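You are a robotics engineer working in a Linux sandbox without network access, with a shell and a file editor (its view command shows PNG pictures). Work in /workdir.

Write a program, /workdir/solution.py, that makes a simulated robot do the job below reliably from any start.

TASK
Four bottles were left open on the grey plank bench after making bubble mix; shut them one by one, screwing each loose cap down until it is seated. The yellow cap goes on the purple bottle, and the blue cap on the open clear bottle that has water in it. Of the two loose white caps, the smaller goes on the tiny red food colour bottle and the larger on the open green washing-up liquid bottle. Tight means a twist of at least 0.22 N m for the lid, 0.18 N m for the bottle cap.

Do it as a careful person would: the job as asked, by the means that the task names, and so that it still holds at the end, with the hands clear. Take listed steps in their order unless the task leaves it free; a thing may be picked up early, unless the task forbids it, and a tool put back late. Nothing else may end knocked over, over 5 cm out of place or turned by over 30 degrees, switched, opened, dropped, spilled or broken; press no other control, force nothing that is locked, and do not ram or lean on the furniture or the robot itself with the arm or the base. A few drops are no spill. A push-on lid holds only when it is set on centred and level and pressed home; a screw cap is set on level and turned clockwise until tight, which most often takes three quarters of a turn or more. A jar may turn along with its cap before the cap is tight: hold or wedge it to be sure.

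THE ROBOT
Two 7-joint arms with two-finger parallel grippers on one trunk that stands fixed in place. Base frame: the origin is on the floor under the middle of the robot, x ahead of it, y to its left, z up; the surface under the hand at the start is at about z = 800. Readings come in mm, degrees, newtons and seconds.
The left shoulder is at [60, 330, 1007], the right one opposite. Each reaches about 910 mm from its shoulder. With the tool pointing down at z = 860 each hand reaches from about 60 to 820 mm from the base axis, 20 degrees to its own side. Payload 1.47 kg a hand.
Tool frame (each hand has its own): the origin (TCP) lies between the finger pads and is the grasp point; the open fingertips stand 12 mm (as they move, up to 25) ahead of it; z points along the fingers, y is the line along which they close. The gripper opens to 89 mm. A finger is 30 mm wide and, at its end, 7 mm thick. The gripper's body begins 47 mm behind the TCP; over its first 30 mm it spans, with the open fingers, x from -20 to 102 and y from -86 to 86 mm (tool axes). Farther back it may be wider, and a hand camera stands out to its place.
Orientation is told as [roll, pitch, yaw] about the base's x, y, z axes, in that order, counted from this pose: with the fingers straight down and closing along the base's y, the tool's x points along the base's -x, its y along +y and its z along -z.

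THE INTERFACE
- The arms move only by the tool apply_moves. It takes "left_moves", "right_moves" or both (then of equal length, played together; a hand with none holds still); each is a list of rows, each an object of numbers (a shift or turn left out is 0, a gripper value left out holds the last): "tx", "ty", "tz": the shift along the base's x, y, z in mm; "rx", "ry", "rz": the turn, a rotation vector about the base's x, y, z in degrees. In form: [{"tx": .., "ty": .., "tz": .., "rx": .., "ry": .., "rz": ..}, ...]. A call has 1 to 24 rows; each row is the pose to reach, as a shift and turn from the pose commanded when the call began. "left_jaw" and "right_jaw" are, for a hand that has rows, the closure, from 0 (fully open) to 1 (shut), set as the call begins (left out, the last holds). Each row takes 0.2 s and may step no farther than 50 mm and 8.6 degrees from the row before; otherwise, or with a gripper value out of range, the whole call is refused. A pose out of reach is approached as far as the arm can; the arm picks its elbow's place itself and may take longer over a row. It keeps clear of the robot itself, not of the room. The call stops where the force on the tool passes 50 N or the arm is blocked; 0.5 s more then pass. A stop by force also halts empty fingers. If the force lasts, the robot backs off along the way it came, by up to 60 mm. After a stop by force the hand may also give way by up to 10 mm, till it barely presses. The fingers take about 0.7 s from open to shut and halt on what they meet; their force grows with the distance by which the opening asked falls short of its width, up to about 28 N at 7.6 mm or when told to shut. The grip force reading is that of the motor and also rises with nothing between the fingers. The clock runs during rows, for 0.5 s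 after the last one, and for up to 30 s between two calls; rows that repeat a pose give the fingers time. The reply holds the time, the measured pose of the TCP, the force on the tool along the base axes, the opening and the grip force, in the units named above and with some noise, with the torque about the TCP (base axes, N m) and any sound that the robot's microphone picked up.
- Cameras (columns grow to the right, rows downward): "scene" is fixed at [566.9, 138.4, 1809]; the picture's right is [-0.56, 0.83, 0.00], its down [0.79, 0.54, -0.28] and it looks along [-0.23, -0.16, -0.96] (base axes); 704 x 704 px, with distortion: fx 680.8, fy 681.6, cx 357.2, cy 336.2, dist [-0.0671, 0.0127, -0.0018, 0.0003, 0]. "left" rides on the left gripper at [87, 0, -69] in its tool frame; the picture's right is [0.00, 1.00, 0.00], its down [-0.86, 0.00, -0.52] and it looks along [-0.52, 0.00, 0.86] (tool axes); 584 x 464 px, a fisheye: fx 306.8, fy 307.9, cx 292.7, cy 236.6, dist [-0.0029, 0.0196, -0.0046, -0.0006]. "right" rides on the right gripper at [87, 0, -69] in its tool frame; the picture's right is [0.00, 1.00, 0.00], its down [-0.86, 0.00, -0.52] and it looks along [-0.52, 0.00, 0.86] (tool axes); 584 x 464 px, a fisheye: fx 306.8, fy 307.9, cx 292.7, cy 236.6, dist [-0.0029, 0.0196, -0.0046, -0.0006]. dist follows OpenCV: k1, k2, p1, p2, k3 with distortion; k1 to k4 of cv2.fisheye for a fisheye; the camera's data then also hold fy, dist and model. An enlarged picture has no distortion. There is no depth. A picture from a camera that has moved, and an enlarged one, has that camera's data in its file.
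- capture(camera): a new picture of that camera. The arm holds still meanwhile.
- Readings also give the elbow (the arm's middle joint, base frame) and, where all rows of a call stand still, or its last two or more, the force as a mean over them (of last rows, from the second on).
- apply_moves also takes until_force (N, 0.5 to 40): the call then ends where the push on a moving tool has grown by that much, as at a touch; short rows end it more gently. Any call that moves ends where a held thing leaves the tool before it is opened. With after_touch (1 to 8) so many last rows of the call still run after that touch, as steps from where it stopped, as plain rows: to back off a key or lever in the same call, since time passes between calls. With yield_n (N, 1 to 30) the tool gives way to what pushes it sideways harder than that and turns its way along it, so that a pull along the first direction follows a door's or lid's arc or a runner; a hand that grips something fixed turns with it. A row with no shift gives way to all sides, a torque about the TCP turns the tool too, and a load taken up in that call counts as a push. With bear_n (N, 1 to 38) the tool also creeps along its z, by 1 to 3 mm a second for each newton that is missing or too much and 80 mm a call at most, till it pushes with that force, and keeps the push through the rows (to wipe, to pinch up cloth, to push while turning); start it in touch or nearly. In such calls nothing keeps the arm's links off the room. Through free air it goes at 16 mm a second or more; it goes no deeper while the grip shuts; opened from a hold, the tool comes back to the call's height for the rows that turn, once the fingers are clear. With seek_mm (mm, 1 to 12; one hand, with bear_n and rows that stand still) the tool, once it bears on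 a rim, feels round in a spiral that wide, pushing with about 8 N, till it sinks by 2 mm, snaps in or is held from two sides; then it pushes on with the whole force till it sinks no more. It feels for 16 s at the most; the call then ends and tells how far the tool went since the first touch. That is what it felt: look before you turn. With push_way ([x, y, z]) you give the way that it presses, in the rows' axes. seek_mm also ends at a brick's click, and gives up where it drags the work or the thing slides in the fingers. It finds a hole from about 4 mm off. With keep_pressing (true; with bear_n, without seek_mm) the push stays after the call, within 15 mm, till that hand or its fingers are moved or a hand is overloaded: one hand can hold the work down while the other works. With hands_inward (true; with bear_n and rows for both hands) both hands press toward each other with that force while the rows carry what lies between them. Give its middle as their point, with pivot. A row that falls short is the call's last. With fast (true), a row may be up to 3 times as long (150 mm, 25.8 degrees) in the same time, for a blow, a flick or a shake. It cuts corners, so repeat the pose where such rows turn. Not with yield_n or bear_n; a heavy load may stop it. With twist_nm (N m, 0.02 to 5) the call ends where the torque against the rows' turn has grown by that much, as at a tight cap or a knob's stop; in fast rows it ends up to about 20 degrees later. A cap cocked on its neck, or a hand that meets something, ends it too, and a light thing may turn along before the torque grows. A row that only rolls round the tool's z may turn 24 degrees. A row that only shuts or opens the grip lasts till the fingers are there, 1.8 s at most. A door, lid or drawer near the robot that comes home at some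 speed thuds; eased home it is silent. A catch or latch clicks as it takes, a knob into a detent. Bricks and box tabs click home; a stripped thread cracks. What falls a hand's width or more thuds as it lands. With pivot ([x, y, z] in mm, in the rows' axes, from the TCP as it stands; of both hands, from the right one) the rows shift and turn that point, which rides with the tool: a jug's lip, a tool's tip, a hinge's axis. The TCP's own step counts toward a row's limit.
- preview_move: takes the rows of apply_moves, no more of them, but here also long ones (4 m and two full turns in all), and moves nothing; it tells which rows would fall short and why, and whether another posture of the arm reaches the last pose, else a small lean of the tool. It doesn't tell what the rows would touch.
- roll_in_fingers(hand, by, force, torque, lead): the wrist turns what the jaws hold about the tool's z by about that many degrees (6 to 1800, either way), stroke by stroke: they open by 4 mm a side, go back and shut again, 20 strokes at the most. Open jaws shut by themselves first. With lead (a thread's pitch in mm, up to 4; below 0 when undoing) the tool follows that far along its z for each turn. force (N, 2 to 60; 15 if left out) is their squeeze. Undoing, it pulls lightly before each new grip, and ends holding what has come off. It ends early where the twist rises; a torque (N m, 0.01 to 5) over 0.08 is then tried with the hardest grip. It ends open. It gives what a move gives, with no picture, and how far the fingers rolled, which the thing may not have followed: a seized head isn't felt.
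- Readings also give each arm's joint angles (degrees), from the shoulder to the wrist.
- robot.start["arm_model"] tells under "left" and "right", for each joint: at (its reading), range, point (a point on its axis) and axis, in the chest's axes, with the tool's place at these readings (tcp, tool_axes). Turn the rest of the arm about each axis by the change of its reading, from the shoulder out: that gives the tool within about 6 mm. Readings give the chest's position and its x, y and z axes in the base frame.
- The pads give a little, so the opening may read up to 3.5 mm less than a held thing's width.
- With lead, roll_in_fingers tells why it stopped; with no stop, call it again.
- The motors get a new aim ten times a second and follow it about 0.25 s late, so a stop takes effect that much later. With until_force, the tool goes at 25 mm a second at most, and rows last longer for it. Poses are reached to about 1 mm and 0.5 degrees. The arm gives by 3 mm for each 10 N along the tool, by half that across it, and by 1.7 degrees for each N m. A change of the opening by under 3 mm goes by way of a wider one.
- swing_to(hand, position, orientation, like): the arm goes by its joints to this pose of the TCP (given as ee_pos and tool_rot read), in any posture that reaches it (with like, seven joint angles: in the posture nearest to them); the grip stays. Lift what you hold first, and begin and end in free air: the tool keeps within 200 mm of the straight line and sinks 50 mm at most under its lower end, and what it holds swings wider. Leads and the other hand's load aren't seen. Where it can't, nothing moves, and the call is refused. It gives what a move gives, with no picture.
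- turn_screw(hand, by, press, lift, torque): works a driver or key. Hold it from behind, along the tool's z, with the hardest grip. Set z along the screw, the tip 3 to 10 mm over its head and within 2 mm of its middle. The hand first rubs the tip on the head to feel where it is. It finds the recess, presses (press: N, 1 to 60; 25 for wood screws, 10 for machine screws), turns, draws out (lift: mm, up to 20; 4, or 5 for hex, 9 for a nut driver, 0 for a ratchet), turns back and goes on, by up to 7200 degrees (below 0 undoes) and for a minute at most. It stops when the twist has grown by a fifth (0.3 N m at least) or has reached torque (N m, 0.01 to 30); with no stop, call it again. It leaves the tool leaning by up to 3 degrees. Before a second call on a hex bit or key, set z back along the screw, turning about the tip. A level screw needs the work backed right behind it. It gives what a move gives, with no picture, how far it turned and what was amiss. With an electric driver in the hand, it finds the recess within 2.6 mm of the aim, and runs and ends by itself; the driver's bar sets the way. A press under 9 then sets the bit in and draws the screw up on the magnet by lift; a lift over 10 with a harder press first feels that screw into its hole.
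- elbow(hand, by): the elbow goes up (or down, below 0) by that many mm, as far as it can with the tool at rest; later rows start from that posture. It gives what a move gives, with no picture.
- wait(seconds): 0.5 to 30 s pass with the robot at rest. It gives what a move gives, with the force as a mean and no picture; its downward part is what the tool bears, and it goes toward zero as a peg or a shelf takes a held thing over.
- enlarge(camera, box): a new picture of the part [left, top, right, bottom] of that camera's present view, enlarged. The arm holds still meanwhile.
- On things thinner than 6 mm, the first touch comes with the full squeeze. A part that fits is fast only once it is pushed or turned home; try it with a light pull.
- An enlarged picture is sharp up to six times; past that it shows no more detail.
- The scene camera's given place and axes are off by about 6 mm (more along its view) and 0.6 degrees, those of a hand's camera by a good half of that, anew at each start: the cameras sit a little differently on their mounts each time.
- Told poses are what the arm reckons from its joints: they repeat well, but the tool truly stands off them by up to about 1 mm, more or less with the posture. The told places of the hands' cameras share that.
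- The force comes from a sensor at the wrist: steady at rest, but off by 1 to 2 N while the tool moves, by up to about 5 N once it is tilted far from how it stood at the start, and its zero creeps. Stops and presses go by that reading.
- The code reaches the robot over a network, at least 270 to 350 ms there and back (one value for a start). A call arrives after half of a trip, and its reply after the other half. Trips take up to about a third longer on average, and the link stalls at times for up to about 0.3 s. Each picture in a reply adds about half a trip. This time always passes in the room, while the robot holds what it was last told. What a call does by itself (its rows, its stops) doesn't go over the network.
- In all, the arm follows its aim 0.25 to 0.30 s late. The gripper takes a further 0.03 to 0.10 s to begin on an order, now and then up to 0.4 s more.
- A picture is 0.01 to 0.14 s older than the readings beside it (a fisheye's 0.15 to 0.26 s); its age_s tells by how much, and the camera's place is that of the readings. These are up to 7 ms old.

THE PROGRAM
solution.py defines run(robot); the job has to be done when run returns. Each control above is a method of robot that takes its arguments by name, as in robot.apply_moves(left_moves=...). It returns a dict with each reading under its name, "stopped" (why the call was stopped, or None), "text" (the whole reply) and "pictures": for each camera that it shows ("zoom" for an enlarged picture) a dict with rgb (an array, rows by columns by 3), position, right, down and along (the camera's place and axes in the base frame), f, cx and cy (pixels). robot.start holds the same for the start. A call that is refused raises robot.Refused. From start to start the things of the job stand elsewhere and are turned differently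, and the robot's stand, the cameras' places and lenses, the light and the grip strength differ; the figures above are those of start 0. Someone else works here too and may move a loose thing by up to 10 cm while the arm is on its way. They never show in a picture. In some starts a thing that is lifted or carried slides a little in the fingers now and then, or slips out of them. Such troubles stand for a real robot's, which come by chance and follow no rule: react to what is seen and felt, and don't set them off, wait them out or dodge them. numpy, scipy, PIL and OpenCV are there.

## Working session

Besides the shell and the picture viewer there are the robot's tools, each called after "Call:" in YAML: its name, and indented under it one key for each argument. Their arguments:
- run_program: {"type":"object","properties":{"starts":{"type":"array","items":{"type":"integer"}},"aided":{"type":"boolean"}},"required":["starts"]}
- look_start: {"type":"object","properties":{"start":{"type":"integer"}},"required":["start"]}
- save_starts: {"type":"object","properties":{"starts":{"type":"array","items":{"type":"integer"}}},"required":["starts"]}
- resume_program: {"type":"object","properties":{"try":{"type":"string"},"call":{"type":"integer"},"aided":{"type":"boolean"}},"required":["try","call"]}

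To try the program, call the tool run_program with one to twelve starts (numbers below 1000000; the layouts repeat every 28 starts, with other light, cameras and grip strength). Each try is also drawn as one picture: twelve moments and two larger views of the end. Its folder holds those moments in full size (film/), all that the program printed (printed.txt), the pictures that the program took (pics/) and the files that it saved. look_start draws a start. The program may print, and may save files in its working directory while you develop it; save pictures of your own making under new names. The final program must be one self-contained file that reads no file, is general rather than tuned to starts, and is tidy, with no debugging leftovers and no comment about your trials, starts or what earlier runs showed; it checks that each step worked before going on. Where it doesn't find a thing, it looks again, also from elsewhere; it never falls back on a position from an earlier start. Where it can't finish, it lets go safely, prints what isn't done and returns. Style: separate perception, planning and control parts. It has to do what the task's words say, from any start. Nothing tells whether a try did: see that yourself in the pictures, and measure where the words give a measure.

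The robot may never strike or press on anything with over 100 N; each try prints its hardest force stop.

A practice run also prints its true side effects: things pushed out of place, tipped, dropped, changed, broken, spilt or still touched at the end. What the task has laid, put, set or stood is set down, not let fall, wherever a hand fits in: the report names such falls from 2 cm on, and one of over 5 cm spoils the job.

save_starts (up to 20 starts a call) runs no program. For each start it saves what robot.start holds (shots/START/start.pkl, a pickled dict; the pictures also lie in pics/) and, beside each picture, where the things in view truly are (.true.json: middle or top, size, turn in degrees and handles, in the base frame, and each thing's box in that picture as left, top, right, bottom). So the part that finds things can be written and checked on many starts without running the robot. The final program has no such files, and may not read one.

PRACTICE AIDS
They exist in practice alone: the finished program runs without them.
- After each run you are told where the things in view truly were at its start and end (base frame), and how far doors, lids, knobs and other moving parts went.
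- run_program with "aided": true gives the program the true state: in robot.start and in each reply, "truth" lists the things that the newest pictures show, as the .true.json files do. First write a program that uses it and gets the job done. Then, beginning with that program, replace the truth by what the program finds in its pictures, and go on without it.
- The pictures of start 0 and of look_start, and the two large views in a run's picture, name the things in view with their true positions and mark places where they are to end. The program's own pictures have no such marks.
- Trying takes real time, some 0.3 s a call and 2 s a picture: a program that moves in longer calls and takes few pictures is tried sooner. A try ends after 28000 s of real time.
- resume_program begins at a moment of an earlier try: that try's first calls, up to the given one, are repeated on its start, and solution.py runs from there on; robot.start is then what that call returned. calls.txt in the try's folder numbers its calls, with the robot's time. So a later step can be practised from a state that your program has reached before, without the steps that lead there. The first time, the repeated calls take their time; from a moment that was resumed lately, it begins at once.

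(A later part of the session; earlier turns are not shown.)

```bash
cd /workdir; mkdir -p dev; cat > dev/summ.py <<'E'
import json,pickle,glob
for s in range(40):
    th={}
    d=pickle.load(open(f'shots/{s}/start.pkl','rb'))
    allt=[]
    for c in ['scene','left','right']:
        for t in json.load(open(f'shots/{s}/pics/000_{c}.true.json'))['things']:
            k=(t['name'],tuple(t['centre']))
            th.setdefault(k,[t,''])[1]+=c[0]
    print(s,'L',d['left_ee_pos'],d['left_tool_rot'],'R',d['right_ee_pos'],d['right_tool_rot'],'cam',d['pictures']['scene']['position'], d['chest position'])
    for k,(t,c) in th.items():
        print('    ',t['name'],t['centre'],t['size'],t['yaw'],t['foot_top_z'],c)
E
python3 dev/summ.py
```

```text
0 L [369.1, 131.2, 1220.3] [-0.1, 0.0, 0.0] R [335.4, -202.0, 1224.3] [0.0, 0.0, 0.0] cam [ 566.9  138.4 1809. ] [-0.1, -0.0, 1006.9]
     food colour bottle [627.0, 134.0, 836.0] [30.0, 30.0, 73.0] 72.0 [800.0, 873.0] slr
     washing-up liquid bottle [489.0, 98.0, 881.0] [56.0, 56.0, 163.0] 94.0 [800.0, 963.0] slr
     empty plastic bottle [497.0, -138.0, 892.0] [63.0, 63.0, 184.0] 15.0 [800.0, 984.0] slr
     bubble mix bottle [488.0, -300.0, 866.0] [54.0, 54.0, 133.0] -113.0 [800.0, 933.0] slr
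     lid [390.0, 200.0, 808.0] [32.0, 32.0, 16.0] -90.0 [800.0, 816.0] slr
     lid [390.0, 60.0, 808.0] [24.0, 24.0, 16.0] -90.0 [800.0, 816.0] slr
     bottle cap [390.0, -230.0, 807.0] [30.0, 30.0, 14.0] -90.0 [800.0, 814.0] slr
     lid [390.0, -90.0, 808.0] [36.0, 36.0, 16.0] -90.0 [800.0, 816.0] slr
1 L [374.1, 116.1, 1117.6] [0.0, 0.0, 0.0] R [355.7, -164.0, 1129.7] [0.0, 0.0, -0.1] cam [ 578.1  -26.1 2134.9] [0.0, 0.1, 1007.1]
     food colour bottle [487.0, 115.0, 836.0] [30.0, 30.0, 73.0] 9.0 [800.0, 873.0] slr
     washing-up liquid bottle [577.0, -11.0, 881.0] [56.0, 56.0, 163.0] -81.0 [800.0, 963.0] slr
     empty plastic bottle [672.0, -27.0, 892.0] [63.0, 63.0, 184.0] 94.0 [800.0, 984.0] slr
     bubble mix bottle [588.0, -241.0, 866.0] [54.0, 54.0, 133.0] 66.0 [800.0, 933.0] slr
     lid [440.0, 60.0, 808.0] [24.0, 24.0, 16.0] -90.0 [800.0, 816.0] slr
     lid [440.0, 200.0, 808.0] [32.0, 32.0, 16.0] -90.0 [800.0, 816.0] slr
     bottle cap [440.0, -230.0, 807.0] [30.0, 30.0, 14.0] -90.0 [800.0, 814.0] slr
     lid [440.0, -90.0, 808.0] [36.0, 36.0, 16.0] -90.0 [800.0, 816.0] slr
2 L [356.6, 161.0, 1157.0] [0.0, 0.0, 0.0] R [346.2, -183.0, 1159.4] [-0.1, 0.0, 0.0] cam [ 466.9   -4.6 1800.1] [0.0, 0.1, 1006.9]
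     food colour bottle [574.0, 210.0, 836.0] [30.0, 30.0, 73.0] -22.0 [800.0, 873.0] slr
     washing-up liquid bottle [652.0, 35.0, 881.0] [56.0, 56.0, 163.0] 17.0 [800.0, 963.0] slr
     empty plastic bottle [498.0, -18.0, 892.0] [63.0, 63.0, 184.0] 136.0 [800.0, 984.0] slr
     bubble mix bottle [492.0, -239.0, 866.0] [54.0, 54.0, 133.0] 69.0 [800.0, 933.0] slr
     lid [390.0, 200.0, 808.0] [32.0, 32.0, 16.0] -90.0 [800.0, 816.0] slr
     bottle cap [390.0, -230.0, 807.0] [30.0, 30.0, 14.0] -90.0 [800.0, 814.0] slr
     lid [390.0, 60.0, 808.0] [24.0, 24.0, 16.0] -90.0 [800.0, 816.0] slr
     lid [390.0, -90.0, 808.0] [36.0, 36.0, 16.0] -90.0 [800.0, 816.0] slr
3 L [351.8, 173.0, 1203.9] [0.0, 0.0, 0.0] R [353.0, -169.2, 1133.4] [0.1, 0.0, 0.0] cam [ 674.4   11.  2203.7] [0.0, 0.0, 1007.0]
     food colour bottle [782.0, 219.0, 836.0] [30.0, 30.0, 73.0] 152.0 [800.0, 873.0] slr
     washing-up liquid bottle [771.0, 92.0, 881.0] [56.0, 56.0, 163.0] 137.0 [800.0, 963.0] slr
     empty plastic bottle [604.0, -40.0, 892.0] [63.0, 63.0, 184.0] 32.0 [800.0, 984.0] slr
     bubble mix bottle [594.0, -275.0, 866.0] [54.0, 54.0, 133.0] -19.0 [800.0, 933.0] slr
     bottle cap [490.0, -180.0, 807.0] [30.0, 30.0, 14.0] -90.0 [800.0, 814.0] slr
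     lid [490.0, -40.0, 808.0] [36.0, 36.0, 16.0] -90.0 [800.0, 816.0] slr
     lid [490.0, 110.0, 808.0] [24.0, 24.0, 16.0] -90.0 [800.0, 816.0] slr
     lid [490.0, 250.0, 808.0] [32.0, 32.0, 16.0] -90.0 [800.0, 816.0] slr
4 L [378.6, 100.7, 1134.0] [0.0, 0.0, 0.0] R [358.2, -158.3, 1138.8] [0.0, 0.0, -0.1] cam [ 549.5 -145.4 2117.4] [0.1, 0.0, 1006.9]
     food colour bottle [659.0, 131.0, 836.0] [30.0, 30.0, 73.0] 142.0 [800.0, 873.0] slr
     washing-up liquid bottle [516.0, -54.0, 881.0] [56.0, 56.0, 163.0] -76.0 [800.0, 963.0] slr
     empty plastic bottle [653.0, -75.0, 892.0] [63.0, 63.0, 184.0] -94.0 [800.0, 984.0] slr
     bubble mix bottle [630.0, -244.0, 866.0] [54.0, 54.0, 133.0] -26.0 [800.0, 933.0] slr
     lid [440.0, 150.0, 808.0] [32.0, 32.0, 16.0] -90.0 [800.0, 816.0] slr
     lid [440.0, -140.0, 808.0] [36.0, 36.0, 16.0] -90.0 [800.0, 816.0] slr
     lid [440.0, 10.0, 808.0] [24.0, 24.0, 16.0] -90.0 [800.0, 816.0] slr
     bottle cap [440.0, -280.0, 807.0] [30.0, 30.0, 14.0] -90.0 [800.0, 814.0] slr
5 L [366.0, 138.2, 1216.4] [0.0, 0.1, 0.0] R [349.6, -175.4, 1195.7] [0.1, -0.1, 0.0] cam [ 667.7  -95.5 2189.2] [-0.1, 0.0, 1007.0]
     food colour bottle [721.0, 170.0, 836.0] [30.0, 30.0, 73.0] 70.0 [800.0, 873.0] slr
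     washing-up liquid bottle [716.0, 48.0, 881.0] [56.0, 56.0, 163.0] 102.0 [800.0, 963.0] slr
     empty plastic bottle [577.0, -131.0, 892.0] [63.0, 63.0, 184.0] -53.0 [800.0, 984.0] slr
     bubble mix bottle [591.0, -308.0, 866.0] [54.0, 54.0, 133.0] -41.0 [800.0, 933.0] slr
     bottle cap [490.0, -230.0, 807.0] [30.0, 30.0, 14.0] -90.0 [800.0, 814.0] slr
     lid [490.0, -90.0, 808.0] [36.0, 36.0, 16.0] -90.0 [800.0, 816.0] slr
     lid [490.0, 200.0, 808.0] [32.0, 32.0, 16.0] -90.0 [800.0, 816.0] slr
     lid [490.0, 60.0, 808.0] [24.0, 24.0, 16.0] -90.0 [800.0, 816.0] slr
6 L [364.2, 590.9, 1157.4] [-0.1, 0.0, 0.1] R [339.7, -194.9, 1177.2] [0.0, 0.0, 0.0] cam [ 635.2  -31.5 1926. ] [0.1, -0.2, 1007.1]
     food colour bottle [740.0, 220.0, 836.0] [30.0, 30.0, 73.0] 71.0 [800.0, 873.0] slr
     washing-up liquid bottle [727.0, -9.0, 881.0] [56.0, 56.0, 163.0] -30.0 [800.0, 963.0] slr
     empty plastic bottle [634.0, -68.0, 892.0] [63.0, 63.0, 184.0] 93.0 [800.0, 984.0] slr
     bubble mix bottle [672.0, -266.0, 866.0] [54.0, 54.0, 133.0] -75.0 [800.0, 933.0] slr
     bottle cap [440.0, -230.0, 807.0] [30.0, 30.0, 14.0] -90.0 [800.0, 814.0] slr
     lid [440.0, -90.0, 808.0] [36.0, 36.0, 16.0] -90.0 [800.0, 816.0] slr
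7 L [380.7, 91.4, 1157.3] [0.0, 0.0, 0.0] R [339.7, -194.6, 1172.2] [0.2, 0.0, 0.1] cam [ 605.6   49.  2153.4] [0.1, -0.1, 1007.1]
     food colour bottle [570.0, 84.0, 836.0] [30.0, 30.0, 73.0] -112.0 [800.0, 873.0] slr
     washing-up liquid bottle [700.0, 34.0, 881.0] [56.0, 56.0, 163.0] -42.0 [800.0, 963.0] slr
     empty plastic bottle [638.0, -80.0, 892.0] [63.0, 63.0, 184.0] 159.0 [800.0, 984.0] slr
     bubble mix bottle [576.0, -269.0, 866.0] [54.0, 54.0, 133.0] -150.0 [800.0, 933.0] slr
     lid [440.0, 150.0, 808.0] [32.0, 32.0, 16.0] -90.0 [800.0, 816.0] slr
     lid [440.0, 10.0, 808.0] [24.0, 24.0, 16.0] -90.0 [800.0, 816.0] slr
     lid [440.0, -140.0, 808.0] [36.0, 36.0, 16.0] -90.0 [800.0, 816.0] slr
     bottle cap [440.0, -280.0, 807.0] [30.0, 30.0, 14.0] -90.0 [800.0, 814.0] slr
8 L [369.6, 130.6, 1172.9] [-0.1, -0.1, 0.0] R [339.3, -195.7, 1201.0] [0.0, 0.0, -0.1] cam [ 649.   -19.3 1784.6] [-0.1, -0.1, 1007.1]
     food colour bottle [660.0, 146.0, 836.0] [30.0, 30.0, 73.0] 63.0 [800.0, 873.0] slr
     washing-up liquid bottle [638.0, 53.0, 881.0] [56.0, 56.0, 163.0] 78.0 [800.0, 963.0] slr
     empty plastic bottle [640.0, -96.0, 892.0] [63.0, 63.0, 184.0] -124.0 [800.0, 984.0] slr
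     bubble mix bottle [635.0, -243.0, 866.0] [54.0, 54.0, 133.0] -112.0 [800.0, 933.0] slr
     lid [440.0, 200.0, 808.0] [32.0, 32.0, 16.0] -90.0 [800.0, 816.0] slr
     lid [440.0, 60.0, 808.0] [24.0, 24.0, 16.0] -90.0 [800.0, 816.0] slr
     bottle cap [440.0, -230.0, 807.0] [30.0, 30.0, 14.0] -90.0 [800.0, 814.0] slr
     lid [440.0, -90.0, 808.0] [36.0, 36.0, 16.0] -90.0 [800.0, 816.0] slr
9 L [410.6, 213.0, 1155.1] [0.0, 0.0, 0.0] R [361.4, -152.0, 1185.6] [0.0, 0.0, -0.1] cam [ 617.7 -136.2 1784.8] [-0.1, -0.1, 1007.0]
     food colour bottle [572.0, 295.0, 836.0] [30.0, 30.0, 73.0] -33.0 [800.0, 873.0] slr
     washing-up liquid bottle [444.0, 104.0, 881.0] [56.0, 56.0, 163.0] 88.0 [800.0, 963.0] slr
     empty plastic bottle [615.0, -46.0, 892.0] [63.0, 63.0, 184.0] 6.0 [800.0, 984.0] slr
     bubble mix bottle [576.0, -246.0, 866.0] [54.0, 54.0, 133.0] 18.0 [800.0, 933.0] slr
     lid [390.0, 200.0, 808.0] [32.0, 32.0, 16.0] -90.0 [800.0, 816.0] slr
     lid [390.0, 60.0, 808.0] [24.0, 24.0, 16.0] -90.0 [800.0, 816.0] slr
     lid [390.0, -90.0, 808.0] [36.0, 36.0, 16.0] -90.0 [800.0, 816.0] slr
     bottle cap [390.0, -230.0, 807.0] [30.0, 30.0, 14.0] -90.0 [800.0, 814.0] slr
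10 L [370.3, 127.4, 1177.9] [-0.1, 0.0, 0.1] R [370.0, -127.9, 1149.0] [0.0, -0.1, 0.0] cam [ 607.3   12.4 1808.3] [0.1, -0.2, 1007.2]
     food colour bottle [614.0, 266.0, 836.0] [30.0, 30.0, 73.0] 77.0 [800.0, 873.0] slr
     washing-up liquid bottle [612.0, 119.0, 881.0] [56.0, 56.0, 163.0] 51.0 [800.0, 963.0] slr
     empty plastic bottle [658.0, -70.0, 892.0] [63.0, 63.0, 184.0] -38.0 [800.0, 984.0] slr
     bubble mix bottle [599.0, -224.0, 866.0] [54.0, 54.0, 133.0] -116.0 [800.0, 933.0] slr
     lid [390.0, -90.0, 808.0] [36.0, 36.0, 16.0] -90.0 [800.0, 816.0] slr
     bottle cap [390.0, -230.0, 807.0] [30.0, 30.0, 14.0] -90.0 [800.0, 814.0] slr
     lid [390.0, 60.0, 808.0] [24.0, 24.0, 16.0] -90.0 [800.0, 816.0] slr
     lid [390.0, 200.0, 808.0] [32.0, 32.0, 16.0] -90.0 [800.0, 816.0] slr
11 L [358.2, 159.8, 1197.0] [-0.1, -0.1, 0.0] R [352.8, -169.0, 1182.0] [0.0, -0.1, 0.0] cam [ 529.5  -32.2 2177.8] [0.1, 0.2, 1007.0]
     food colour bottle [662.0, 120.0, 836.0] [30.0, 30.0, 73.0] -173.0 [800.0, 873.0] slr
     washing-up liquid bottle [500.0, -15.0, 881.0] [56.0, 56.0, 163.0] -137.0 [800.0, 963.0] slr
     empty plastic bottle [648.0, -49.0, 892.0] [63.0, 63.0, 184.0] -84.0 [800.0, 984.0] slr
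     bubble mix bottle [662.0, -268.0, 866.0] [54.0, 54.0, 133.0] -79.0 [800.0, 933.0] slr
     bottle cap [440.0, -230.0, 807.0] [30.0, 30.0, 14.0] -90.0 [800.0, 814.0] slr
     lid [440.0, -90.0, 808.0] [36.0, 36.0, 16.0] -90.0 [800.0, 816.0] slr
     lid [440.0, 200.0, 808.0] [32.0, 32.0, 16.0] -90.0 [800.0, 816.0] slr
     lid [440.0, 60.0, 808.0] [24.0, 24.0, 16.0] -90.0 [800.0, 816.0] slr
12 L [337.5, 198.0, 1208.0] [0.0, 0.0, 0.0] R [376.7, -105.9, 1181.7] [0.0, 0.0, 0.0] cam [ 606.8   91.1 2159. ] [-0.1, 0.1, 1007.1]
     food colour bottle [541.0, 264.0, 836.0] [30.0, 30.0, 73.0] -28.0 [800.0, 873.0] slr
     washing-up liquid bottle [525.0, 186.0, 881.0] [56.0, 56.0, 163.0] -99.0 [800.0, 963.0] slr
     empty plastic bottle [641.0, 12.0, 892.0] [63.0, 63.0, 184.0] -155.0 [800.0, 984.0] slr
     bubble mix bottle [662.0, -160.0, 866.0] [54.0, 54.0, 133.0] 24.0 [800.0, 933.0] slr
     lid [440.0, -40.0, 808.0] [36.0, 36.0, 16.0] -90.0 [800.0, 816.0] slr
     bottle cap [440.0, -180.0, 807.0] [30.0, 30.0, 14.0] -90.0 [800.0, 814.0] slr
     lid [440.0, 250.0, 808.0] [32.0, 32.0, 16.0] -90.0 [800.0, 816.0] slr
     lid [440.0, 110.0, 808.0] [24.0, 24.0, 16.0] -90.0 [800.0, 816.0] slr
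13 L [361.1, 151.9, 1168.0] [0.0, 0.0, 0.0] R [351.6, -172.6, 1175.4] [0.0, 0.0, -0.1] cam [ 620.3    9.5 2123.7] [-0.1, -0.2, 1007.1]
     food colour bottle [562.0, 194.0, 836.0] [30.0, 30.0, 73.0] 163.0 [800.0, 873.0] slr
     washing-up liquid bottle [501.0, 93.0, 881.0] [56.0, 56.0, 163.0] -87.0 [800.0, 963.0] slr
     empty plastic bottle [605.0, -60.0, 892.0] [63.0, 63.0, 184.0] 68.0 [800.0, 984.0] slr
     bubble mix bottle [536.0, -265.0, 866.0] [54.0, 54.0, 133.0] 126.0 [800.0, 933.0] slr
     lid [440.0, 200.0, 808.0] [32.0, 32.0, 16.0] -90.0 [800.0, 816.0] slr
     lid [440.0, 60.0, 808.0] [24.0, 24.0, 16.0] -90.0 [800.0, 816.0] slr
     bottle cap [440.0, -230.0, 807.0] [30.0, 30.0, 14.0] -90.0 [800.0, 814.0] slr
     lid [440.0, -90.0, 808.0] [36.0, 36.0, 16.0] -90.0 [800.0, 816.0] slr
14 L [361.5, 150.4, 1167.0] [0.0, 0.0, 0.0] R [374.5, -114.5, 1207.4] [-0.1, 0.2, -0.2] cam [ 692.1  -15.  2172.1] [-0.1, 0.0, 1006.8]
     food colour bottle [591.0, 122.0, 836.0] [30.0, 30.0, 73.0] -77.0 [800.0, 873.0] slr
     washing-up liquid bottle [702.0, 107.0, 881.0] [56.0, 56.0, 163.0] -33.0 [800.0, 963.0] slr
     empty plastic bottle [609.0, -60.0, 892.0] [63.0, 63.0, 184.0] -145.0 [800.0, 984.0] slr
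     bubble mix bottle [532.0, -186.0, 866.0] [54.0, 54.0, 133.0] -34.0 [800.0, 933.0] slr
     lid [390.0, 110.0, 808.0] [24.0, 24.0, 16.0] -90.0 [800.0, 816.0] slr
     lid [390.0, 250.0, 808.0] [32.0, 32.0, 16.0] -90.0 [800.0, 816.0] slr
     lid [390.0, -40.0, 808.0] [36.0, 36.0, 16.0] -90.0 [800.0, 816.0] slr
     bottle cap [390.0, -180.0, 807.0] [30.0, 30.0, 14.0] -90.0 [800.0, 814.0] slr
15 L [396.2, 547.2, 1142.7] [-0.1, 0.0, 0.0] R [329.2, -211.7, 1177.9] [0.1, 0.0, -0.1] cam [ 569.5  -77.5 2271.5] [0.0, -0.1, 1007.0]
     food colour bottle [630.0, 123.0, 836.0] [30.0, 30.0, 73.0] 77.0 [800.0, 873.0] slr
     washing-up liquid bottle [679.0, -75.0, 881.0] [56.0, 56.0, 163.0] -165.0 [800.0, 963.0] slr
     empty plastic bottle [625.0, -176.0, 892.0] [63.0, 63.0, 184.0] 177.0 [800.0, 984.0] slr
     bubble mix bottle [567.0, -339.0, 866.0] [54.0, 54.0, 133.0] -8.0 [800.0, 933.0] slr
     lid [440.0, -140.0, 808.0] [36.0, 36.0, 16.0] -90.0 [800.0, 816.0] slr
     bottle cap [440.0, -280.0, 807.0] [30.0, 30.0, 14.0] -90.0 [800.0, 814.0] slr
     bottle base [655.0, 450.0, 812.0] [63.0, 62.0, 24.0] -80.0 [800.0, 823.0] slr
     lid [440.0, 10.0, 808.0] [24.0, 24.0, 16.0] -90.0 [800.0, 816.0] slr
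16 L [355.7, 164.8, 1115.9] [0.0, -0.1, 0.0] R [349.4, -176.6, 1213.9] [0.0, 0.0, 0.0] cam [ 705.    28.  2161.2] [-0.0, -0.1, 1007.2]
     food colour bottle [549.0, 186.0, 836.0] [30.0, 30.0, 73.0] 166.0 [800.0, 873.0] slr
     washing-up liquid bottle [655.0, 99.0, 881.0] [56.0, 56.0, 163.0] 8.0 [800.0, 963.0] slr
     empty plastic bottle [721.0, -96.0, 892.0] [63.0, 63.0, 184.0] -108.0 [800.0, 984.0] slr
     bubble mix bottle [705.0, -266.0, 866.0] [54.0, 54.0, 133.0] -35.0 [800.0, 933.0] slr
     lid [490.0, 150.0, 808.0] [32.0, 32.0, 16.0] -90.0 [800.0, 816.0] slr
     lid [490.0, 10.0, 808.0] [24.0, 24.0, 16.0] -90.0 [800.0, 816.0] slr
     lid [490.0, -140.0, 808.0] [36.0, 36.0, 16.0] -90.0 [800.0, 816.0] slr
     bottle cap [490.0, -280.0, 807.0] [30.0, 30.0, 14.0] -90.0 [800.0, 814.0] slr
17 L [374.2, 114.5, 1204.3] [0.0, 0.1, -0.1] R [343.2, -188.3, 1115.1] [0.0, 0.0, 0.0] cam [ 657.5 -116.6 2137.7] [-0.0, 0.0, 1006.9]
     food colour bottle [628.0, 236.0, 836.0] [30.0, 30.0, 73.0] -18.0 [800.0, 873.0] slr
     washing-up liquid bottle [629.0, -6.0, 881.0] [56.0, 56.0, 163.0] 26.0 [800.0, 963.0] slr
     empty plastic bottle [575.0, -115.0, 892.0] [63.0, 63.0, 184.0] 158.0 [800.0, 984.0] slr
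     bubble mix bottle [515.0, -235.0, 866.0] [54.0, 54.0, 133.0] -103.0 [800.0, 933.0] slr
     bottle cap [440.0, -230.0, 807.0] [30.0, 30.0, 14.0] -90.0 [800.0, 814.0] slr
     lid [440.0, -90.0, 808.0] [36.0, 36.0, 16.0] -90.0 [800.0, 816.0] slr
     lid [440.0, 60.0, 808.0] [24.0, 24.0, 16.0] -90.0 [800.0, 816.0] slr
     lid [440.0, 200.0, 808.0] [32.0, 32.0, 16.0] -90.0 [800.0, 816.0] slr
18 L [370.6, 126.1, 1151.2] [0.0, 0.0, 0.0] R [343.2, -188.2, 1187.7] [0.0, 0.0, 0.0] cam [ 521.8  -72.3 1798.2] [0.0, 0.0, 1007.0]
     food colour bottle [521.0, 87.0, 836.0] [30.0, 30.0, 73.0] -102.0 [800.0, 873.0] slr
     washing-up liquid bottle [615.0, -50.0, 881.0] [56.0, 56.0, 163.0] 111.0 [800.0, 963.0] slr
     empty plastic bottle [507.0, -116.0, 892.0] [63.0, 63.0, 184.0] 80.0 [800.0, 984.0] slr
     bubble mix bottle [597.0, -224.0, 866.0] [54.0, 54.0, 133.0] 175.0 [800.0, 933.0] slr
     lid [390.0, 60.0, 808.0] [24.0, 24.0, 16.0] -90.0 [800.0, 816.0] slr
< truncated lines 167-191 >
...  empty plastic bottle [684.0, -33.0, 892.0] [63.0, 63.0, 184.0] 31.0 [800.0, 984.0] slr
     bubble mix bottle [638.0, -231.0, 866.0] [54.0, 54.0, 133.0] -51.0 [800.0, 933.0] slr
     bottle cap [490.0, -180.0, 807.0] [30.0, 30.0, 14.0] -90.0 [800.0, 814.0] slr
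     lid [490.0, -40.0, 808.0] [36.0, 36.0, 16.0] -90.0 [800.0, 816.0] slr
     lid [490.0, 110.0, 808.0] [24.0, 24.0, 16.0] -90.0 [800.0, 816.0] slr
     lid [490.0, 250.0, 808.0] [32.0, 32.0, 16.0] -90.0 [800.0, 816.0] slr
22 L [403.6, 227.9, 1195.5] [0.1, 0.1, 0.1] R [348.0, -180.4, 1134.8] [-0.1, 0.1, -0.1] cam [ 656.9  -34.9 2109. ] [-0.1, 0.1, 1007.0]
     food colour bottle [535.0, 149.0, 836.0] [30.0, 30.0, 73.0] 84.0 [800.0, 873.0] slr
     washing-up liquid bottle [619.0, 102.0, 881.0] [56.0, 56.0, 163.0] 83.0 [800.0, 963.0] slr
     empty plastic bottle [580.0, -85.0, 892.0] [63.0, 63.0, 184.0] -180.0 [800.0, 984.0] slr
     bubble mix bottle [576.0, -171.0, 866.0] [54.0, 54.0, 133.0] -144.0 [800.0, 933.0] slr
     bottle cap [440.0, -180.0, 807.0] [30.0, 30.0, 14.0] -90.0 [800.0, 814.0] slr
     lid [440.0, -40.0, 808.0] [36.0, 36.0, 16.0] -90.0 [800.0, 816.0] slr
     lid [440.0, 250.0, 808.0] [32.0, 32.0, 16.0] -90.0 [800.0, 816.0] slr
     lid [440.0, 110.0, 808.0] [24.0, 24.0, 16.0] -90.0 [800.0, 816.0] slr
23 L [371.8, 123.6, 1149.7] [0.0, 0.0, 0.0] R [365.4, -142.8, 1164.9] [0.2, 0.0, -0.1] cam [ 702.9  -63.3 1768.2] [-0.0, -0.0, 1006.9]
     food colour bottle [676.0, 178.0, 836.0] [30.0, 30.0, 73.0] 36.0 [800.0, 873.0] slr
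     washing-up liquid bottle [615.0, -21.0, 881.0] [56.0, 56.0, 163.0] 88.0 [800.0, 963.0] slr
     empty plastic bottle [670.0, -97.0, 892.0] [63.0, 63.0, 184.0] -117.0 [800.0, 984.0] slr
     bubble mix bottle [628.0, -247.0, 866.0] [54.0, 54.0, 133.0] -173.0 [800.0, 933.0] slr
     lid [440.0, 60.0, 808.0] [24.0, 24.0, 16.0] -90.0 [800.0, 816.0] slr
     lid [440.0, 200.0, 808.0] [32.0, 32.0, 16.0] -90.0 [800.0, 816.0] slr
     lid [440.0, -90.0, 808.0] [36.0, 36.0, 16.0] -90.0 [800.0, 816.0] slr
     bottle cap [440.0, -230.0, 807.0] [30.0, 30.0, 14.0] -90.0 [800.0, 814.0] slr
24 L [460.2, 656.0, 1095.2] [0.0, 0.0, 0.0] R [330.8, -209.9, 1188.1] [0.0, 0.0, 0.0] cam [ 794.7  -24.5 1949.4] [0.1, -0.0, 1007.1]
     food colour bottle [731.0, 217.0, 836.0] [30.0, 30.0, 73.0] 152.0 [800.0, 873.0] slr
     washing-up liquid bottle [792.0, 25.0, 881.0] [56.0, 56.0, 163.0] -165.0 [800.0, 963.0] slr
     empty plastic bottle [806.0, -79.0, 892.0] [63.0, 63.0, 184.0] -168.0 [800.0, 984.0] slr
     bubble mix bottle [721.0, -299.0, 866.0] [54.0, 54.0, 133.0] -107.0 [800.0, 933.0] slr
     lid [490.0, -140.0, 808.0] [36.0, 36.0, 16.0] -90.0 [800.0, 816.0] slr
     bottle cap [490.0, -280.0, 807.0] [30.0, 30.0, 14.0] -90.0 [800.0, 814.0] slr
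     bottle base [705.0, 450.0, 812.0] [63.0, 62.0, 24.0] -80.0 [800.0, 823.0] slr
25 L [343.8, 189.1, 1162.4] [0.0, -0.1, 0.1] R [367.1, -136.0, 1119.8] [0.0, -0.1, 0.2] cam [ 544.2   60.5 2138.8] [0.1, -0.2, 1006.8]
     food colour bottle [595.0, 272.0, 836.0] [30.0, 30.0, 73.0] 96.0 [800.0, 873.0] slr
     washing-up liquid bottle [584.0, 176.0, 881.0] [56.0, 56.0, 163.0] -68.0 [800.0, 963.0] slr
     empty plastic bottle [467.0, -25.0, 892.0] [63.0, 63.0, 184.0] 157.0 [800.0, 984.0] slr
     bubble mix bottle [601.0, -166.0, 866.0] [54.0, 54.0, 133.0] -152.0 [800.0, 933.0] slr
     bottle cap [390.0, -180.0, 807.0] [30.0, 30.0, 14.0] -90.0 [800.0, 814.0] slr
     lid [390.0, -40.0, 808.0] [36.0, 36.0, 16.0] -90.0 [800.0, 816.0] slr
     lid [390.0, 250.0, 808.0] [32.0, 32.0, 16.0] -90.0 [800.0, 816.0] slr
     lid [390.0, 110.0, 808.0] [24.0, 24.0, 16.0] -90.0 [800.0, 816.0] slr
26 L [359.5, 155.5, 1164.9] [0.0, 0.0, 0.0] R [348.9, -178.1, 1184.4] [0.0, 0.0, 0.0] cam [ 643.   -94.9 2151.8] [-0.0, -0.2, 1007.0]
     food colour bottle [640.0, 165.0, 836.0] [30.0, 30.0, 73.0] 92.0 [800.0, 873.0] slr
     washing-up liquid bottle [698.0, -10.0, 881.0] [56.0, 56.0, 163.0] 116.0 [800.0, 963.0] slr
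     empty plastic bottle [537.0, -107.0, 892.0] [63.0, 63.0, 184.0] -135.0 [800.0, 984.0] slr
     bubble mix bottle [596.0, -225.0, 866.0] [54.0, 54.0, 133.0] -96.0 [800.0, 933.0] slr
     lid [440.0, 200.0, 808.0] [32.0, 32.0, 16.0] -90.0 [800.0, 816.0] slr
     lid [440.0, 60.0, 808.0] [24.0, 24.0, 16.0] -90.0 [800.0, 816.0] slr
     bottle cap [440.0, -230.0, 807.0] [30.0, 30.0, 14.0] -90.0 [800.0, 814.0] slr
     lid [440.0, -90.0, 808.0] [36.0, 36.0, 16.0] -90.0 [800.0, 816.0] slr
27 L [369.9, 128.7, 1119.2] [0.0, 0.0, 0.0] R [371.2, -121.4, 1139.0] [0.0, 0.1, 0.0] cam [ 497.9 -102.4 1851. ] [0.0, 0.0, 1007.2]
     food colour bottle [476.0, 234.0, 836.0] [30.0, 30.0, 73.0] -96.0 [800.0, 873.0] slr
     washing-up liquid bottle [694.0, 78.0, 881.0] [56.0, 56.0, 163.0] 143.0 [800.0, 963.0] slr
     empty plastic bottle [571.0, -95.0, 892.0] [63.0, 63.0, 184.0] 112.0 [800.0, 984.0] slr
     bubble mix bottle [584.0, -299.0, 866.0] [54.0, 54.0, 133.0] -19.0 [800.0, 933.0] slr
     lid [390.0, 110.0, 808.0] [24.0, 24.0, 16.0] -90.0 [800.0, 816.0] slr
     lid [390.0, 250.0, 808.0] [32.0, 32.0, 16.0] -90.0 [800.0, 816.0] slr
     bottle cap [390.0, -180.0, 807.0] [30.0, 30.0, 14.0] -90.0 [800.0, 814.0] slr
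     lid [390.0, -40.0, 808.0] [36.0, 36.0, 16.0] -90.0 [800.0, 816.0] slr
28 L [361.2, 150.4, 1198.7] [0.1, 0.0, 0.0] R [338.2, -197.1, 1216.2] [0.0, -0.1, 0.1] cam [ 517.    48.1 1831.9] [0.1, -0.1, 1006.9]
     food colour bottle [627.0, 134.0, 836.0] [30.0, 30.0, 73.0] 72.0 [800.0, 873.0] slr
     washing-up liquid bottle [489.0, 98.0, 881.0] [56.0, 56.0, 163.0] 94.0 [800.0, 963.0] slr
     empty plastic bottle [497.0, -138.0, 892.0] [63.0, 63.0, 184.0] 15.0 [800.0, 984.0] slr
     bubble mix bottle [488.0, -300.0, 866.0] [54.0, 54.0, 133.0] -113.0 [800.0, 933.0] slr
     lid [390.0, 200.0, 808.0] [32.0, 32.0, 16.0] -90.0 [800.0, 816.0] slr
     lid [390.0, 60.0, 808.0] [24.0, 24.0, 16.0] -90.0 [800.0, 816.0] slr
     bottle cap [390.0, -230.0, 807.0] [30.0, 30.0, 14.0] -90.0 [800.0, 814.0] slr
     lid [390.0, -90.0, 808.0] [36.0, 36.0, 16.0] -90.0 [800.0, 816.0] slr
29 L [369.8, 128.6, 1208.3] [0.1, 0.0, 0.0] R [344.9, -186.0, 1142.7] [-0.1, 0.0, -0.1] cam [ 594.9   33.9 2164.1] [-0.1, -0.0, 1007.0]
     food colour bottle [487.0, 115.0, 836.0] [30.0, 30.0, 73.0] 9.0 [800.0, 873.0] slr
     washing-up liquid bottle [577.0, -11.0, 881.0] [56.0, 56.0, 163.0] -81.0 [800.0, 963.0] slr
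     empty plastic bottle [672.0, -27.0, 892.0] [63.0, 63.0, 184.0] 94.0 [800.0, 984.0] slr
     bubble mix bottle [588.0, -241.0, 866.0] [54.0, 54.0, 133.0] 66.0 [800.0, 933.0] slr
     bottle cap [440.0, -230.0, 807.0] [30.0, 30.0, 14.0] -90.0 [800.0, 814.0] slr
     lid [440.0, -90.0, 808.0] [36.0, 36.0, 16.0] -90.0 [800.0, 816.0] slr
     lid [440.0, 200.0, 808.0] [32.0, 32.0, 16.0] -90.0 [800.0, 816.0] slr
     lid [440.0, 60.0, 808.0] [24.0, 24.0, 16.0] -90.0 [800.0, 816.0] slr
30 L [411.8, 211.5, 1158.8] [0.0, 0.0, 0.0] R [353.2, -169.2, 1144.2] [0.0, 0.0, 0.0] cam [ 767.1   81.2 2091.2] [-0.2, 0.0, 1007.0]
     food colour bottle [574.0, 210.0, 836.0] [30.0, 30.0, 73.0] -22.0 [800.0, 873.0] slr
     washing-up liquid bottle [652.0, 35.0, 881.0] [56.0, 56.0, 163.0] 17.0 [800.0, 963.0] slr
     empty plastic bottle [498.0, -18.0, 892.0] [63.0, 63.0, 184.0] 136.0 [800.0, 984.0] slr
     bubble mix bottle [492.0, -239.0, 866.0] [54.0, 54.0, 133.0] 69.0 [800.0, 933.0] slr
     bottle cap [390.0, -230.0, 807.0] [30.0, 30.0, 14.0] -90.0 [800.0, 814.0] slr
     lid [390.0, -90.0, 808.0] [36.0, 36.0, 16.0] -90.0 [800.0, 816.0] slr
     lid [390.0, 200.0, 808.0] [32.0, 32.0, 16.0] -90.0 [800.0, 816.0] slr
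     lid [390.0, 60.0, 808.0] [24.0, 24.0, 16.0] -90.0 [800.0, 816.0] slr
31 L [350.0, 176.3, 1196.8] [0.0, 0.0, -0.1] R [375.6, -109.9, 1184.7] [0.1, 0.0, 0.1] cam [ 803.8  109.  1801.1] [0.1, -0.1, 1007.0]
     food colour bottle [782.0, 219.0, 836.0] [30.0, 30.0, 73.0] 152.0 [800.0, 873.0] slr
     washing-up liquid bottle [771.0, 92.0, 881.0] [56.0, 56.0, 163.0] 137.0 [800.0, 963.0] slr
     empty plastic bottle [604.0, -40.0, 892.0] [63.0, 63.0, 184.0] 32.0 [800.0, 984.0] slr
     bubble mix bottle [594.0, -275.0, 866.0] [54.0, 54.0, 133.0] -19.0 [800.0, 933.0] slr
     lid [490.0, -40.0, 808.0] [36.0, 36.0, 16.0] -90.0 [800.0, 816.0] slr
     bottle cap [490.0, -180.0, 807.0] [30.0, 30.0, 14.0] -90.0 [800.0, 814.0] slr
     lid [490.0, 110.0, 808.0] [24.0, 24.0, 16.0] -90.0 [800.0, 816.0] slr
     lid [490.0, 250.0, 808.0] [32.0, 32.0, 16.0] -90.0 [800.0, 816.0] slr
32 L [384.2, 75.5, 1197.9] [0.0, 0.0, 0.0] R [342.8, -188.7, 1196.4] [0.0, 0.0, 0.0] cam [ 575.5 -145.8 2139.1] [0.3, 0.0, 1007.0]
     food colour bottle [659.0, 131.0, 836.0] [30.0, 30.0, 73.0] 142.0 [800.0, 873.0] slr
     washing-up liquid bottle [516.0, -54.0, 881.0] [56.0, 56.0, 163.0] -76.0 [800.0, 963.0] slr
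     empty plastic bottle [653.0, -75.0, 892.0] [63.0, 63.0, 184.0] -94.0 [800.0, 984.0] slr
     bubble mix bottle [630.0, -244.0, 866.0] [54.0, 54.0, 133.0] -26.0 [800.0, 933.0] slr
     lid [440.0, 10.0, 808.0] [24.0, 24.0, 16.0] -90.0 [800.0, 816.0] slr
     lid [440.0, 150.0, 808.0] [32.0, 32.0, 16.0] -90.0 [800.0, 816.0] slr
     lid [440.0, -140.0, 808.0] [36.0, 36.0, 16.0] -90.0 [800.0, 816.0] slr
     bottle cap [440.0, -280.0, 807.0] [30.0, 30.0, 14.0] -90.0 [800.0, 814.0] slr
33 L [461.8, 654.3, 1095.0] [0.0, 0.0, 0.0] R [358.7, -157.7, 1184.0] [0.0, 0.0, 0.0] cam [ 628.2  -34.9 1950.2] [-0.0, 0.2, 1007.0]
     food colour bottle [721.0, 170.0, 836.0] [30.0, 30.0, 73.0] 70.0 [800.0, 873.0] slr
     washing-up liquid bottle [716.0, 48.0, 881.0] [56.0, 56.0, 163.0] 102.0 [800.0, 963.0] slr
     empty plastic bottle [577.0, -131.0, 892.0] [63.0, 63.0, 184.0] -53.0 [800.0, 984.0] slr
     bubble mix bottle [591.0, -308.0, 866.0] [54.0, 54.0, 133.0] -41.0 [800.0, 933.0] slr
     lid [490.0, -90.0, 808.0] [36.0, 36.0, 16.0] -90.0 [800.0, 816.0] slr
     bottle cap [490.0, -230.0, 807.0] [30.0, 30.0, 14.0] -90.0 [800.0, 814.0] slr
     bottle base [705.0, 500.0, 812.0] [63.0, 62.0, 24.0] -80.0 [800.0, 823.0] slr
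34 L [363.8, 590.3, 1137.3] [0.0, 0.0, 0.1] R [345.1, -184.8, 1116.2] [0.0, 0.0, 0.0] cam [ 621.4   31.7 1915.7] [-0.0, -0.0, 1007.0]
     food colour bottle [740.0, 220.0, 836.0] [30.0, 30.0, 73.0] 71.0 [800.0, 873.0] slr
     washing-up liquid bottle [727.0, -9.0, 881.0] [56.0, 56.0, 163.0] -30.0 [800.0, 963.0] slr
     empty plastic bottle [634.0, -68.0, 892.0] [63.0, 63.0, 184.0] 93.0 [800.0, 984.0] slr
     bubble mix bottle [672.0, -266.0, 866.0] [54.0, 54.0, 133.0] -75.0 [800.0, 933.0] slr
     bottle cap [440.0, -230.0, 807.0] [30.0, 30.0, 14.0] -90.0 [800.0, 814.0] slr
     lid [440.0, -90.0, 808.0] [36.0, 36.0, 16.0] -90.0 [800.0, 816.0] slr
     lid [440.0, 60.0, 808.0] [24.0, 24.0, 16.0] -90.0 [800.0, 816.0] slr
     bottle base [655.0, 500.0, 812.0] [63.0, 62.0, 24.0] -80.0 [800.0, 823.0] slr
35 L [367.7, 134.7, 1141.9] [0.0, 0.0, 0.0] R [356.2, -163.5, 1185.5] [0.0, 0.0, 0.0] cam [ 621.7  -11.  1806.4] [0.1, 0.1, 1007.0]
     food colour bottle [570.0, 84.0, 836.0] [30.0, 30.0, 73.0] -112.0 [800.0, 873.0] slr
     washing-up liquid bottle [700.0, 34.0, 881.0] [56.0, 56.0, 163.0] -42.0 [800.0, 963.0] slr
     empty plastic bottle [638.0, -80.0, 892.0] [63.0, 63.0, 184.0] 159.0 [800.0, 984.0] slr
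     bubble mix bottle [576.0, -269.0, 866.0] [54.0, 54.0, 133.0] -150.0 [800.0, 933.0] slr
     lid [440.0, 150.0, 808.0] [32.0, 32.0, 16.0] -90.0 [800.0, 816.0] slr
     lid [440.0, 10.0, 808.0] [24.0, 24.0, 16.0] -90.0 [800.0, 816.0] slr
     lid [440.0, -140.0, 808.0] [36.0, 36.0, 16.0] -90.0 [800.0, 816.0] slr
     bottle cap [440.0, -280.0, 807.0] [30.0, 30.0, 14.0] -90.0 [800.0, 814.0] slr
36 L [374.1, 115.7, 1135.8] [0.2, 0.0, -0.1] R [349.3, -176.5, 1117.6] [0.0, 0.0, 0.0] cam [ 667.9    4.3 2112.4] [0.1, -0.1, 1006.9]
     food colour bottle [660.0, 146.0, 836.0] [30.0, 30.0, 73.0] 63.0 [800.0, 873.0] slr
     washing-up liquid bottle [638.0, 53.0, 881.0] [56.0, 56.0, 163.0] 78.0 [800.0, 963.0] slr
     empty plastic bottle [640.0, -96.0, 892.0] [63.0, 63.0, 184.0] -124.0 [800.0, 984.0] slr
     bubble mix bottle [635.0, -243.0, 866.0] [54.0, 54.0, 133.0] -112.0 [800.0, 933.0] slr
     bottle cap [440.0, -230.0, 807.0] [30.0, 30.0, 14.0] -90.0 [800.0, 814.0] slr
     lid [440.0, -90.0, 808.0] [36.0, 36.0, 16.0] -90.0 [800.0, 816.0] slr
     lid [440.0, 60.0, 808.0] [24.0, 24.0, 16.0] -90.0 [800.0, 816.0] slr
     lid [440.0, 200.0, 808.0] [32.0, 32.0, 16.0] -90.0 [800.0, 816.0] slr
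37 L [370.7, 124.8, 1132.3] [0.0, 0.0, -0.1] R [357.4, -159.6, 1151.4] [0.0, 0.0, 0.0] cam [ 499.9  -28.4 2154.4] [0.0, -0.1, 1007.1]
     food colour bottle [572.0, 295.0, 836.0] [30.0, 30.0, 73.0] -33.0 [800.0, 873.0] slr
     washing-up liquid bottle [444.0, 104.0, 881.0] [56.0, 56.0, 163.0] 88.0 [800.0, 963.0] slr
     empty plastic bottle [615.0, -46.0, 892.0] [63.0, 63.0, 184.0] 6.0 [800.0, 984.0] slr
     bubble mix bottle [576.0, -246.0, 866.0] [54.0, 54.0, 133.0] 18.0 [800.0, 933.0] slr
     lid [390.0, 60.0, 808.0] [24.0, 24.0, 16.0] -90.0 [800.0, 816.0] slr
     lid [390.0, 200.0, 808.0] [32.0, 32.0, 16.0] -90.0 [800.0, 816.0] slr
     lid [390.0, -90.0, 808.0] [36.0, 36.0, 16.0] -90.0 [800.0, 816.0] slr
     bottle cap [390.0, -230.0, 807.0] [30.0, 30.0, 14.0] -90.0 [800.0, 814.0] slr
38 L [347.9, 608.9, 1120.6] [-0.3, -0.1, 0.2] R [371.1, -125.4, 1203.1] [0.0, 0.0, 0.0] cam [ 609.2  150.9 1943.9] [0.2, 0.1, 1007.0]
     food colour bottle [614.0, 266.0, 836.0] [30.0, 30.0, 73.0] 77.0 [800.0, 873.0] slr
     washing-up liquid bottle [612.0, 119.0, 881.0] [56.0, 56.0, 163.0] 51.0 [800.0, 963.0] slr
     empty plastic bottle [658.0, -70.0, 892.0] [63.0, 63.0, 184.0] -38.0 [800.0, 984.0] slr
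     bubble mix bottle [599.0, -224.0, 866.0] [54.0, 54.0, 133.0] -116.0 [800.0, 933.0] slr
     lid [390.0, -90.0, 808.0] [36.0, 36.0, 16.0] -90.0 [800.0, 816.0] slr
     bottle cap [390.0, -230.0, 807.0] [30.0, 30.0, 14.0] -90.0 [800.0, 814.0] slr
     bottle base [605.0, 500.0, 812.0] [63.0, 62.0, 24.0] -80.0 [800.0, 823.0] slr
     lid [390.0, 60.0, 808.0] [24.0, 24.0, 16.0] -90.0 [800.0, 816.0] slr
39 L [375.9, 110.1, 1210.7] [0.0, 0.0, 0.0] R [350.8, -173.8, 1184.7] [0.0, 0.0, 0.0] cam [ 539.1 -100.1 2184.5] [0.1, 0.1, 1007.0]
     food colour bottle [662.0, 120.0, 836.0] [30.0, 30.0, 73.0] -173.0 [800.0, 873.0] slr
     washing-up liquid bottle [500.0, -15.0, 881.0] [56.0, 56.0, 163.0] -137.0 [800.0, 963.0] slr
     empty plastic bottle [648.0, -49.0, 892.0] [63.0, 63.0, 184.0] -84.0 [800.0, 984.0] slr
     bubble mix bottle [662.0, -268.0, 866.0] [54.0, 54.0, 133.0] -79.0 [800.0, 933.0] slr
     bottle cap [440.0, -230.0, 807.0] [30.0, 30.0, 14.0] -90.0 [800.0, 814.0] slr
     lid [440.0, -90.0, 808.0] [36.0, 36.0, 16.0] -90.0 [800.0, 816.0] slr
     lid [440.0, 60.0, 808.0] [24.0, 24.0, 16.0] -90.0 [800.0, 816.0] slr
     lid [440.0, 200.0, 808.0] [32.0, 32.0, 16.0] -90.0 [800.0, 816.0] slr
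```

```bash
cd /workdir; cat > dev/mont.py <<'E'
import pickle,cv2,numpy as np,sys
for cam in ['scene','left','right']:
  for g in range(0,36,9):
    ims=[pickle.load(open(f'shots/{s}/start.pkl','rb'))['pictures'][cam]['rgb'] for s in range(g,g+9)]
    ims=[cv2.putText(np.ascontiguousarray(i),str(g+k),(10,30),0,1,(255,255,0),2) for k,i in enumerate(ims)]
    m=np.vstack([np.hstack(ims[r*3:r*3+3]) for r in range(3)])
    cv2.imwrite(f'dev/m_{cam}_{g}.png',m[...,::-1])
E
python3 dev/mont.py
```

```text
(no output)
```

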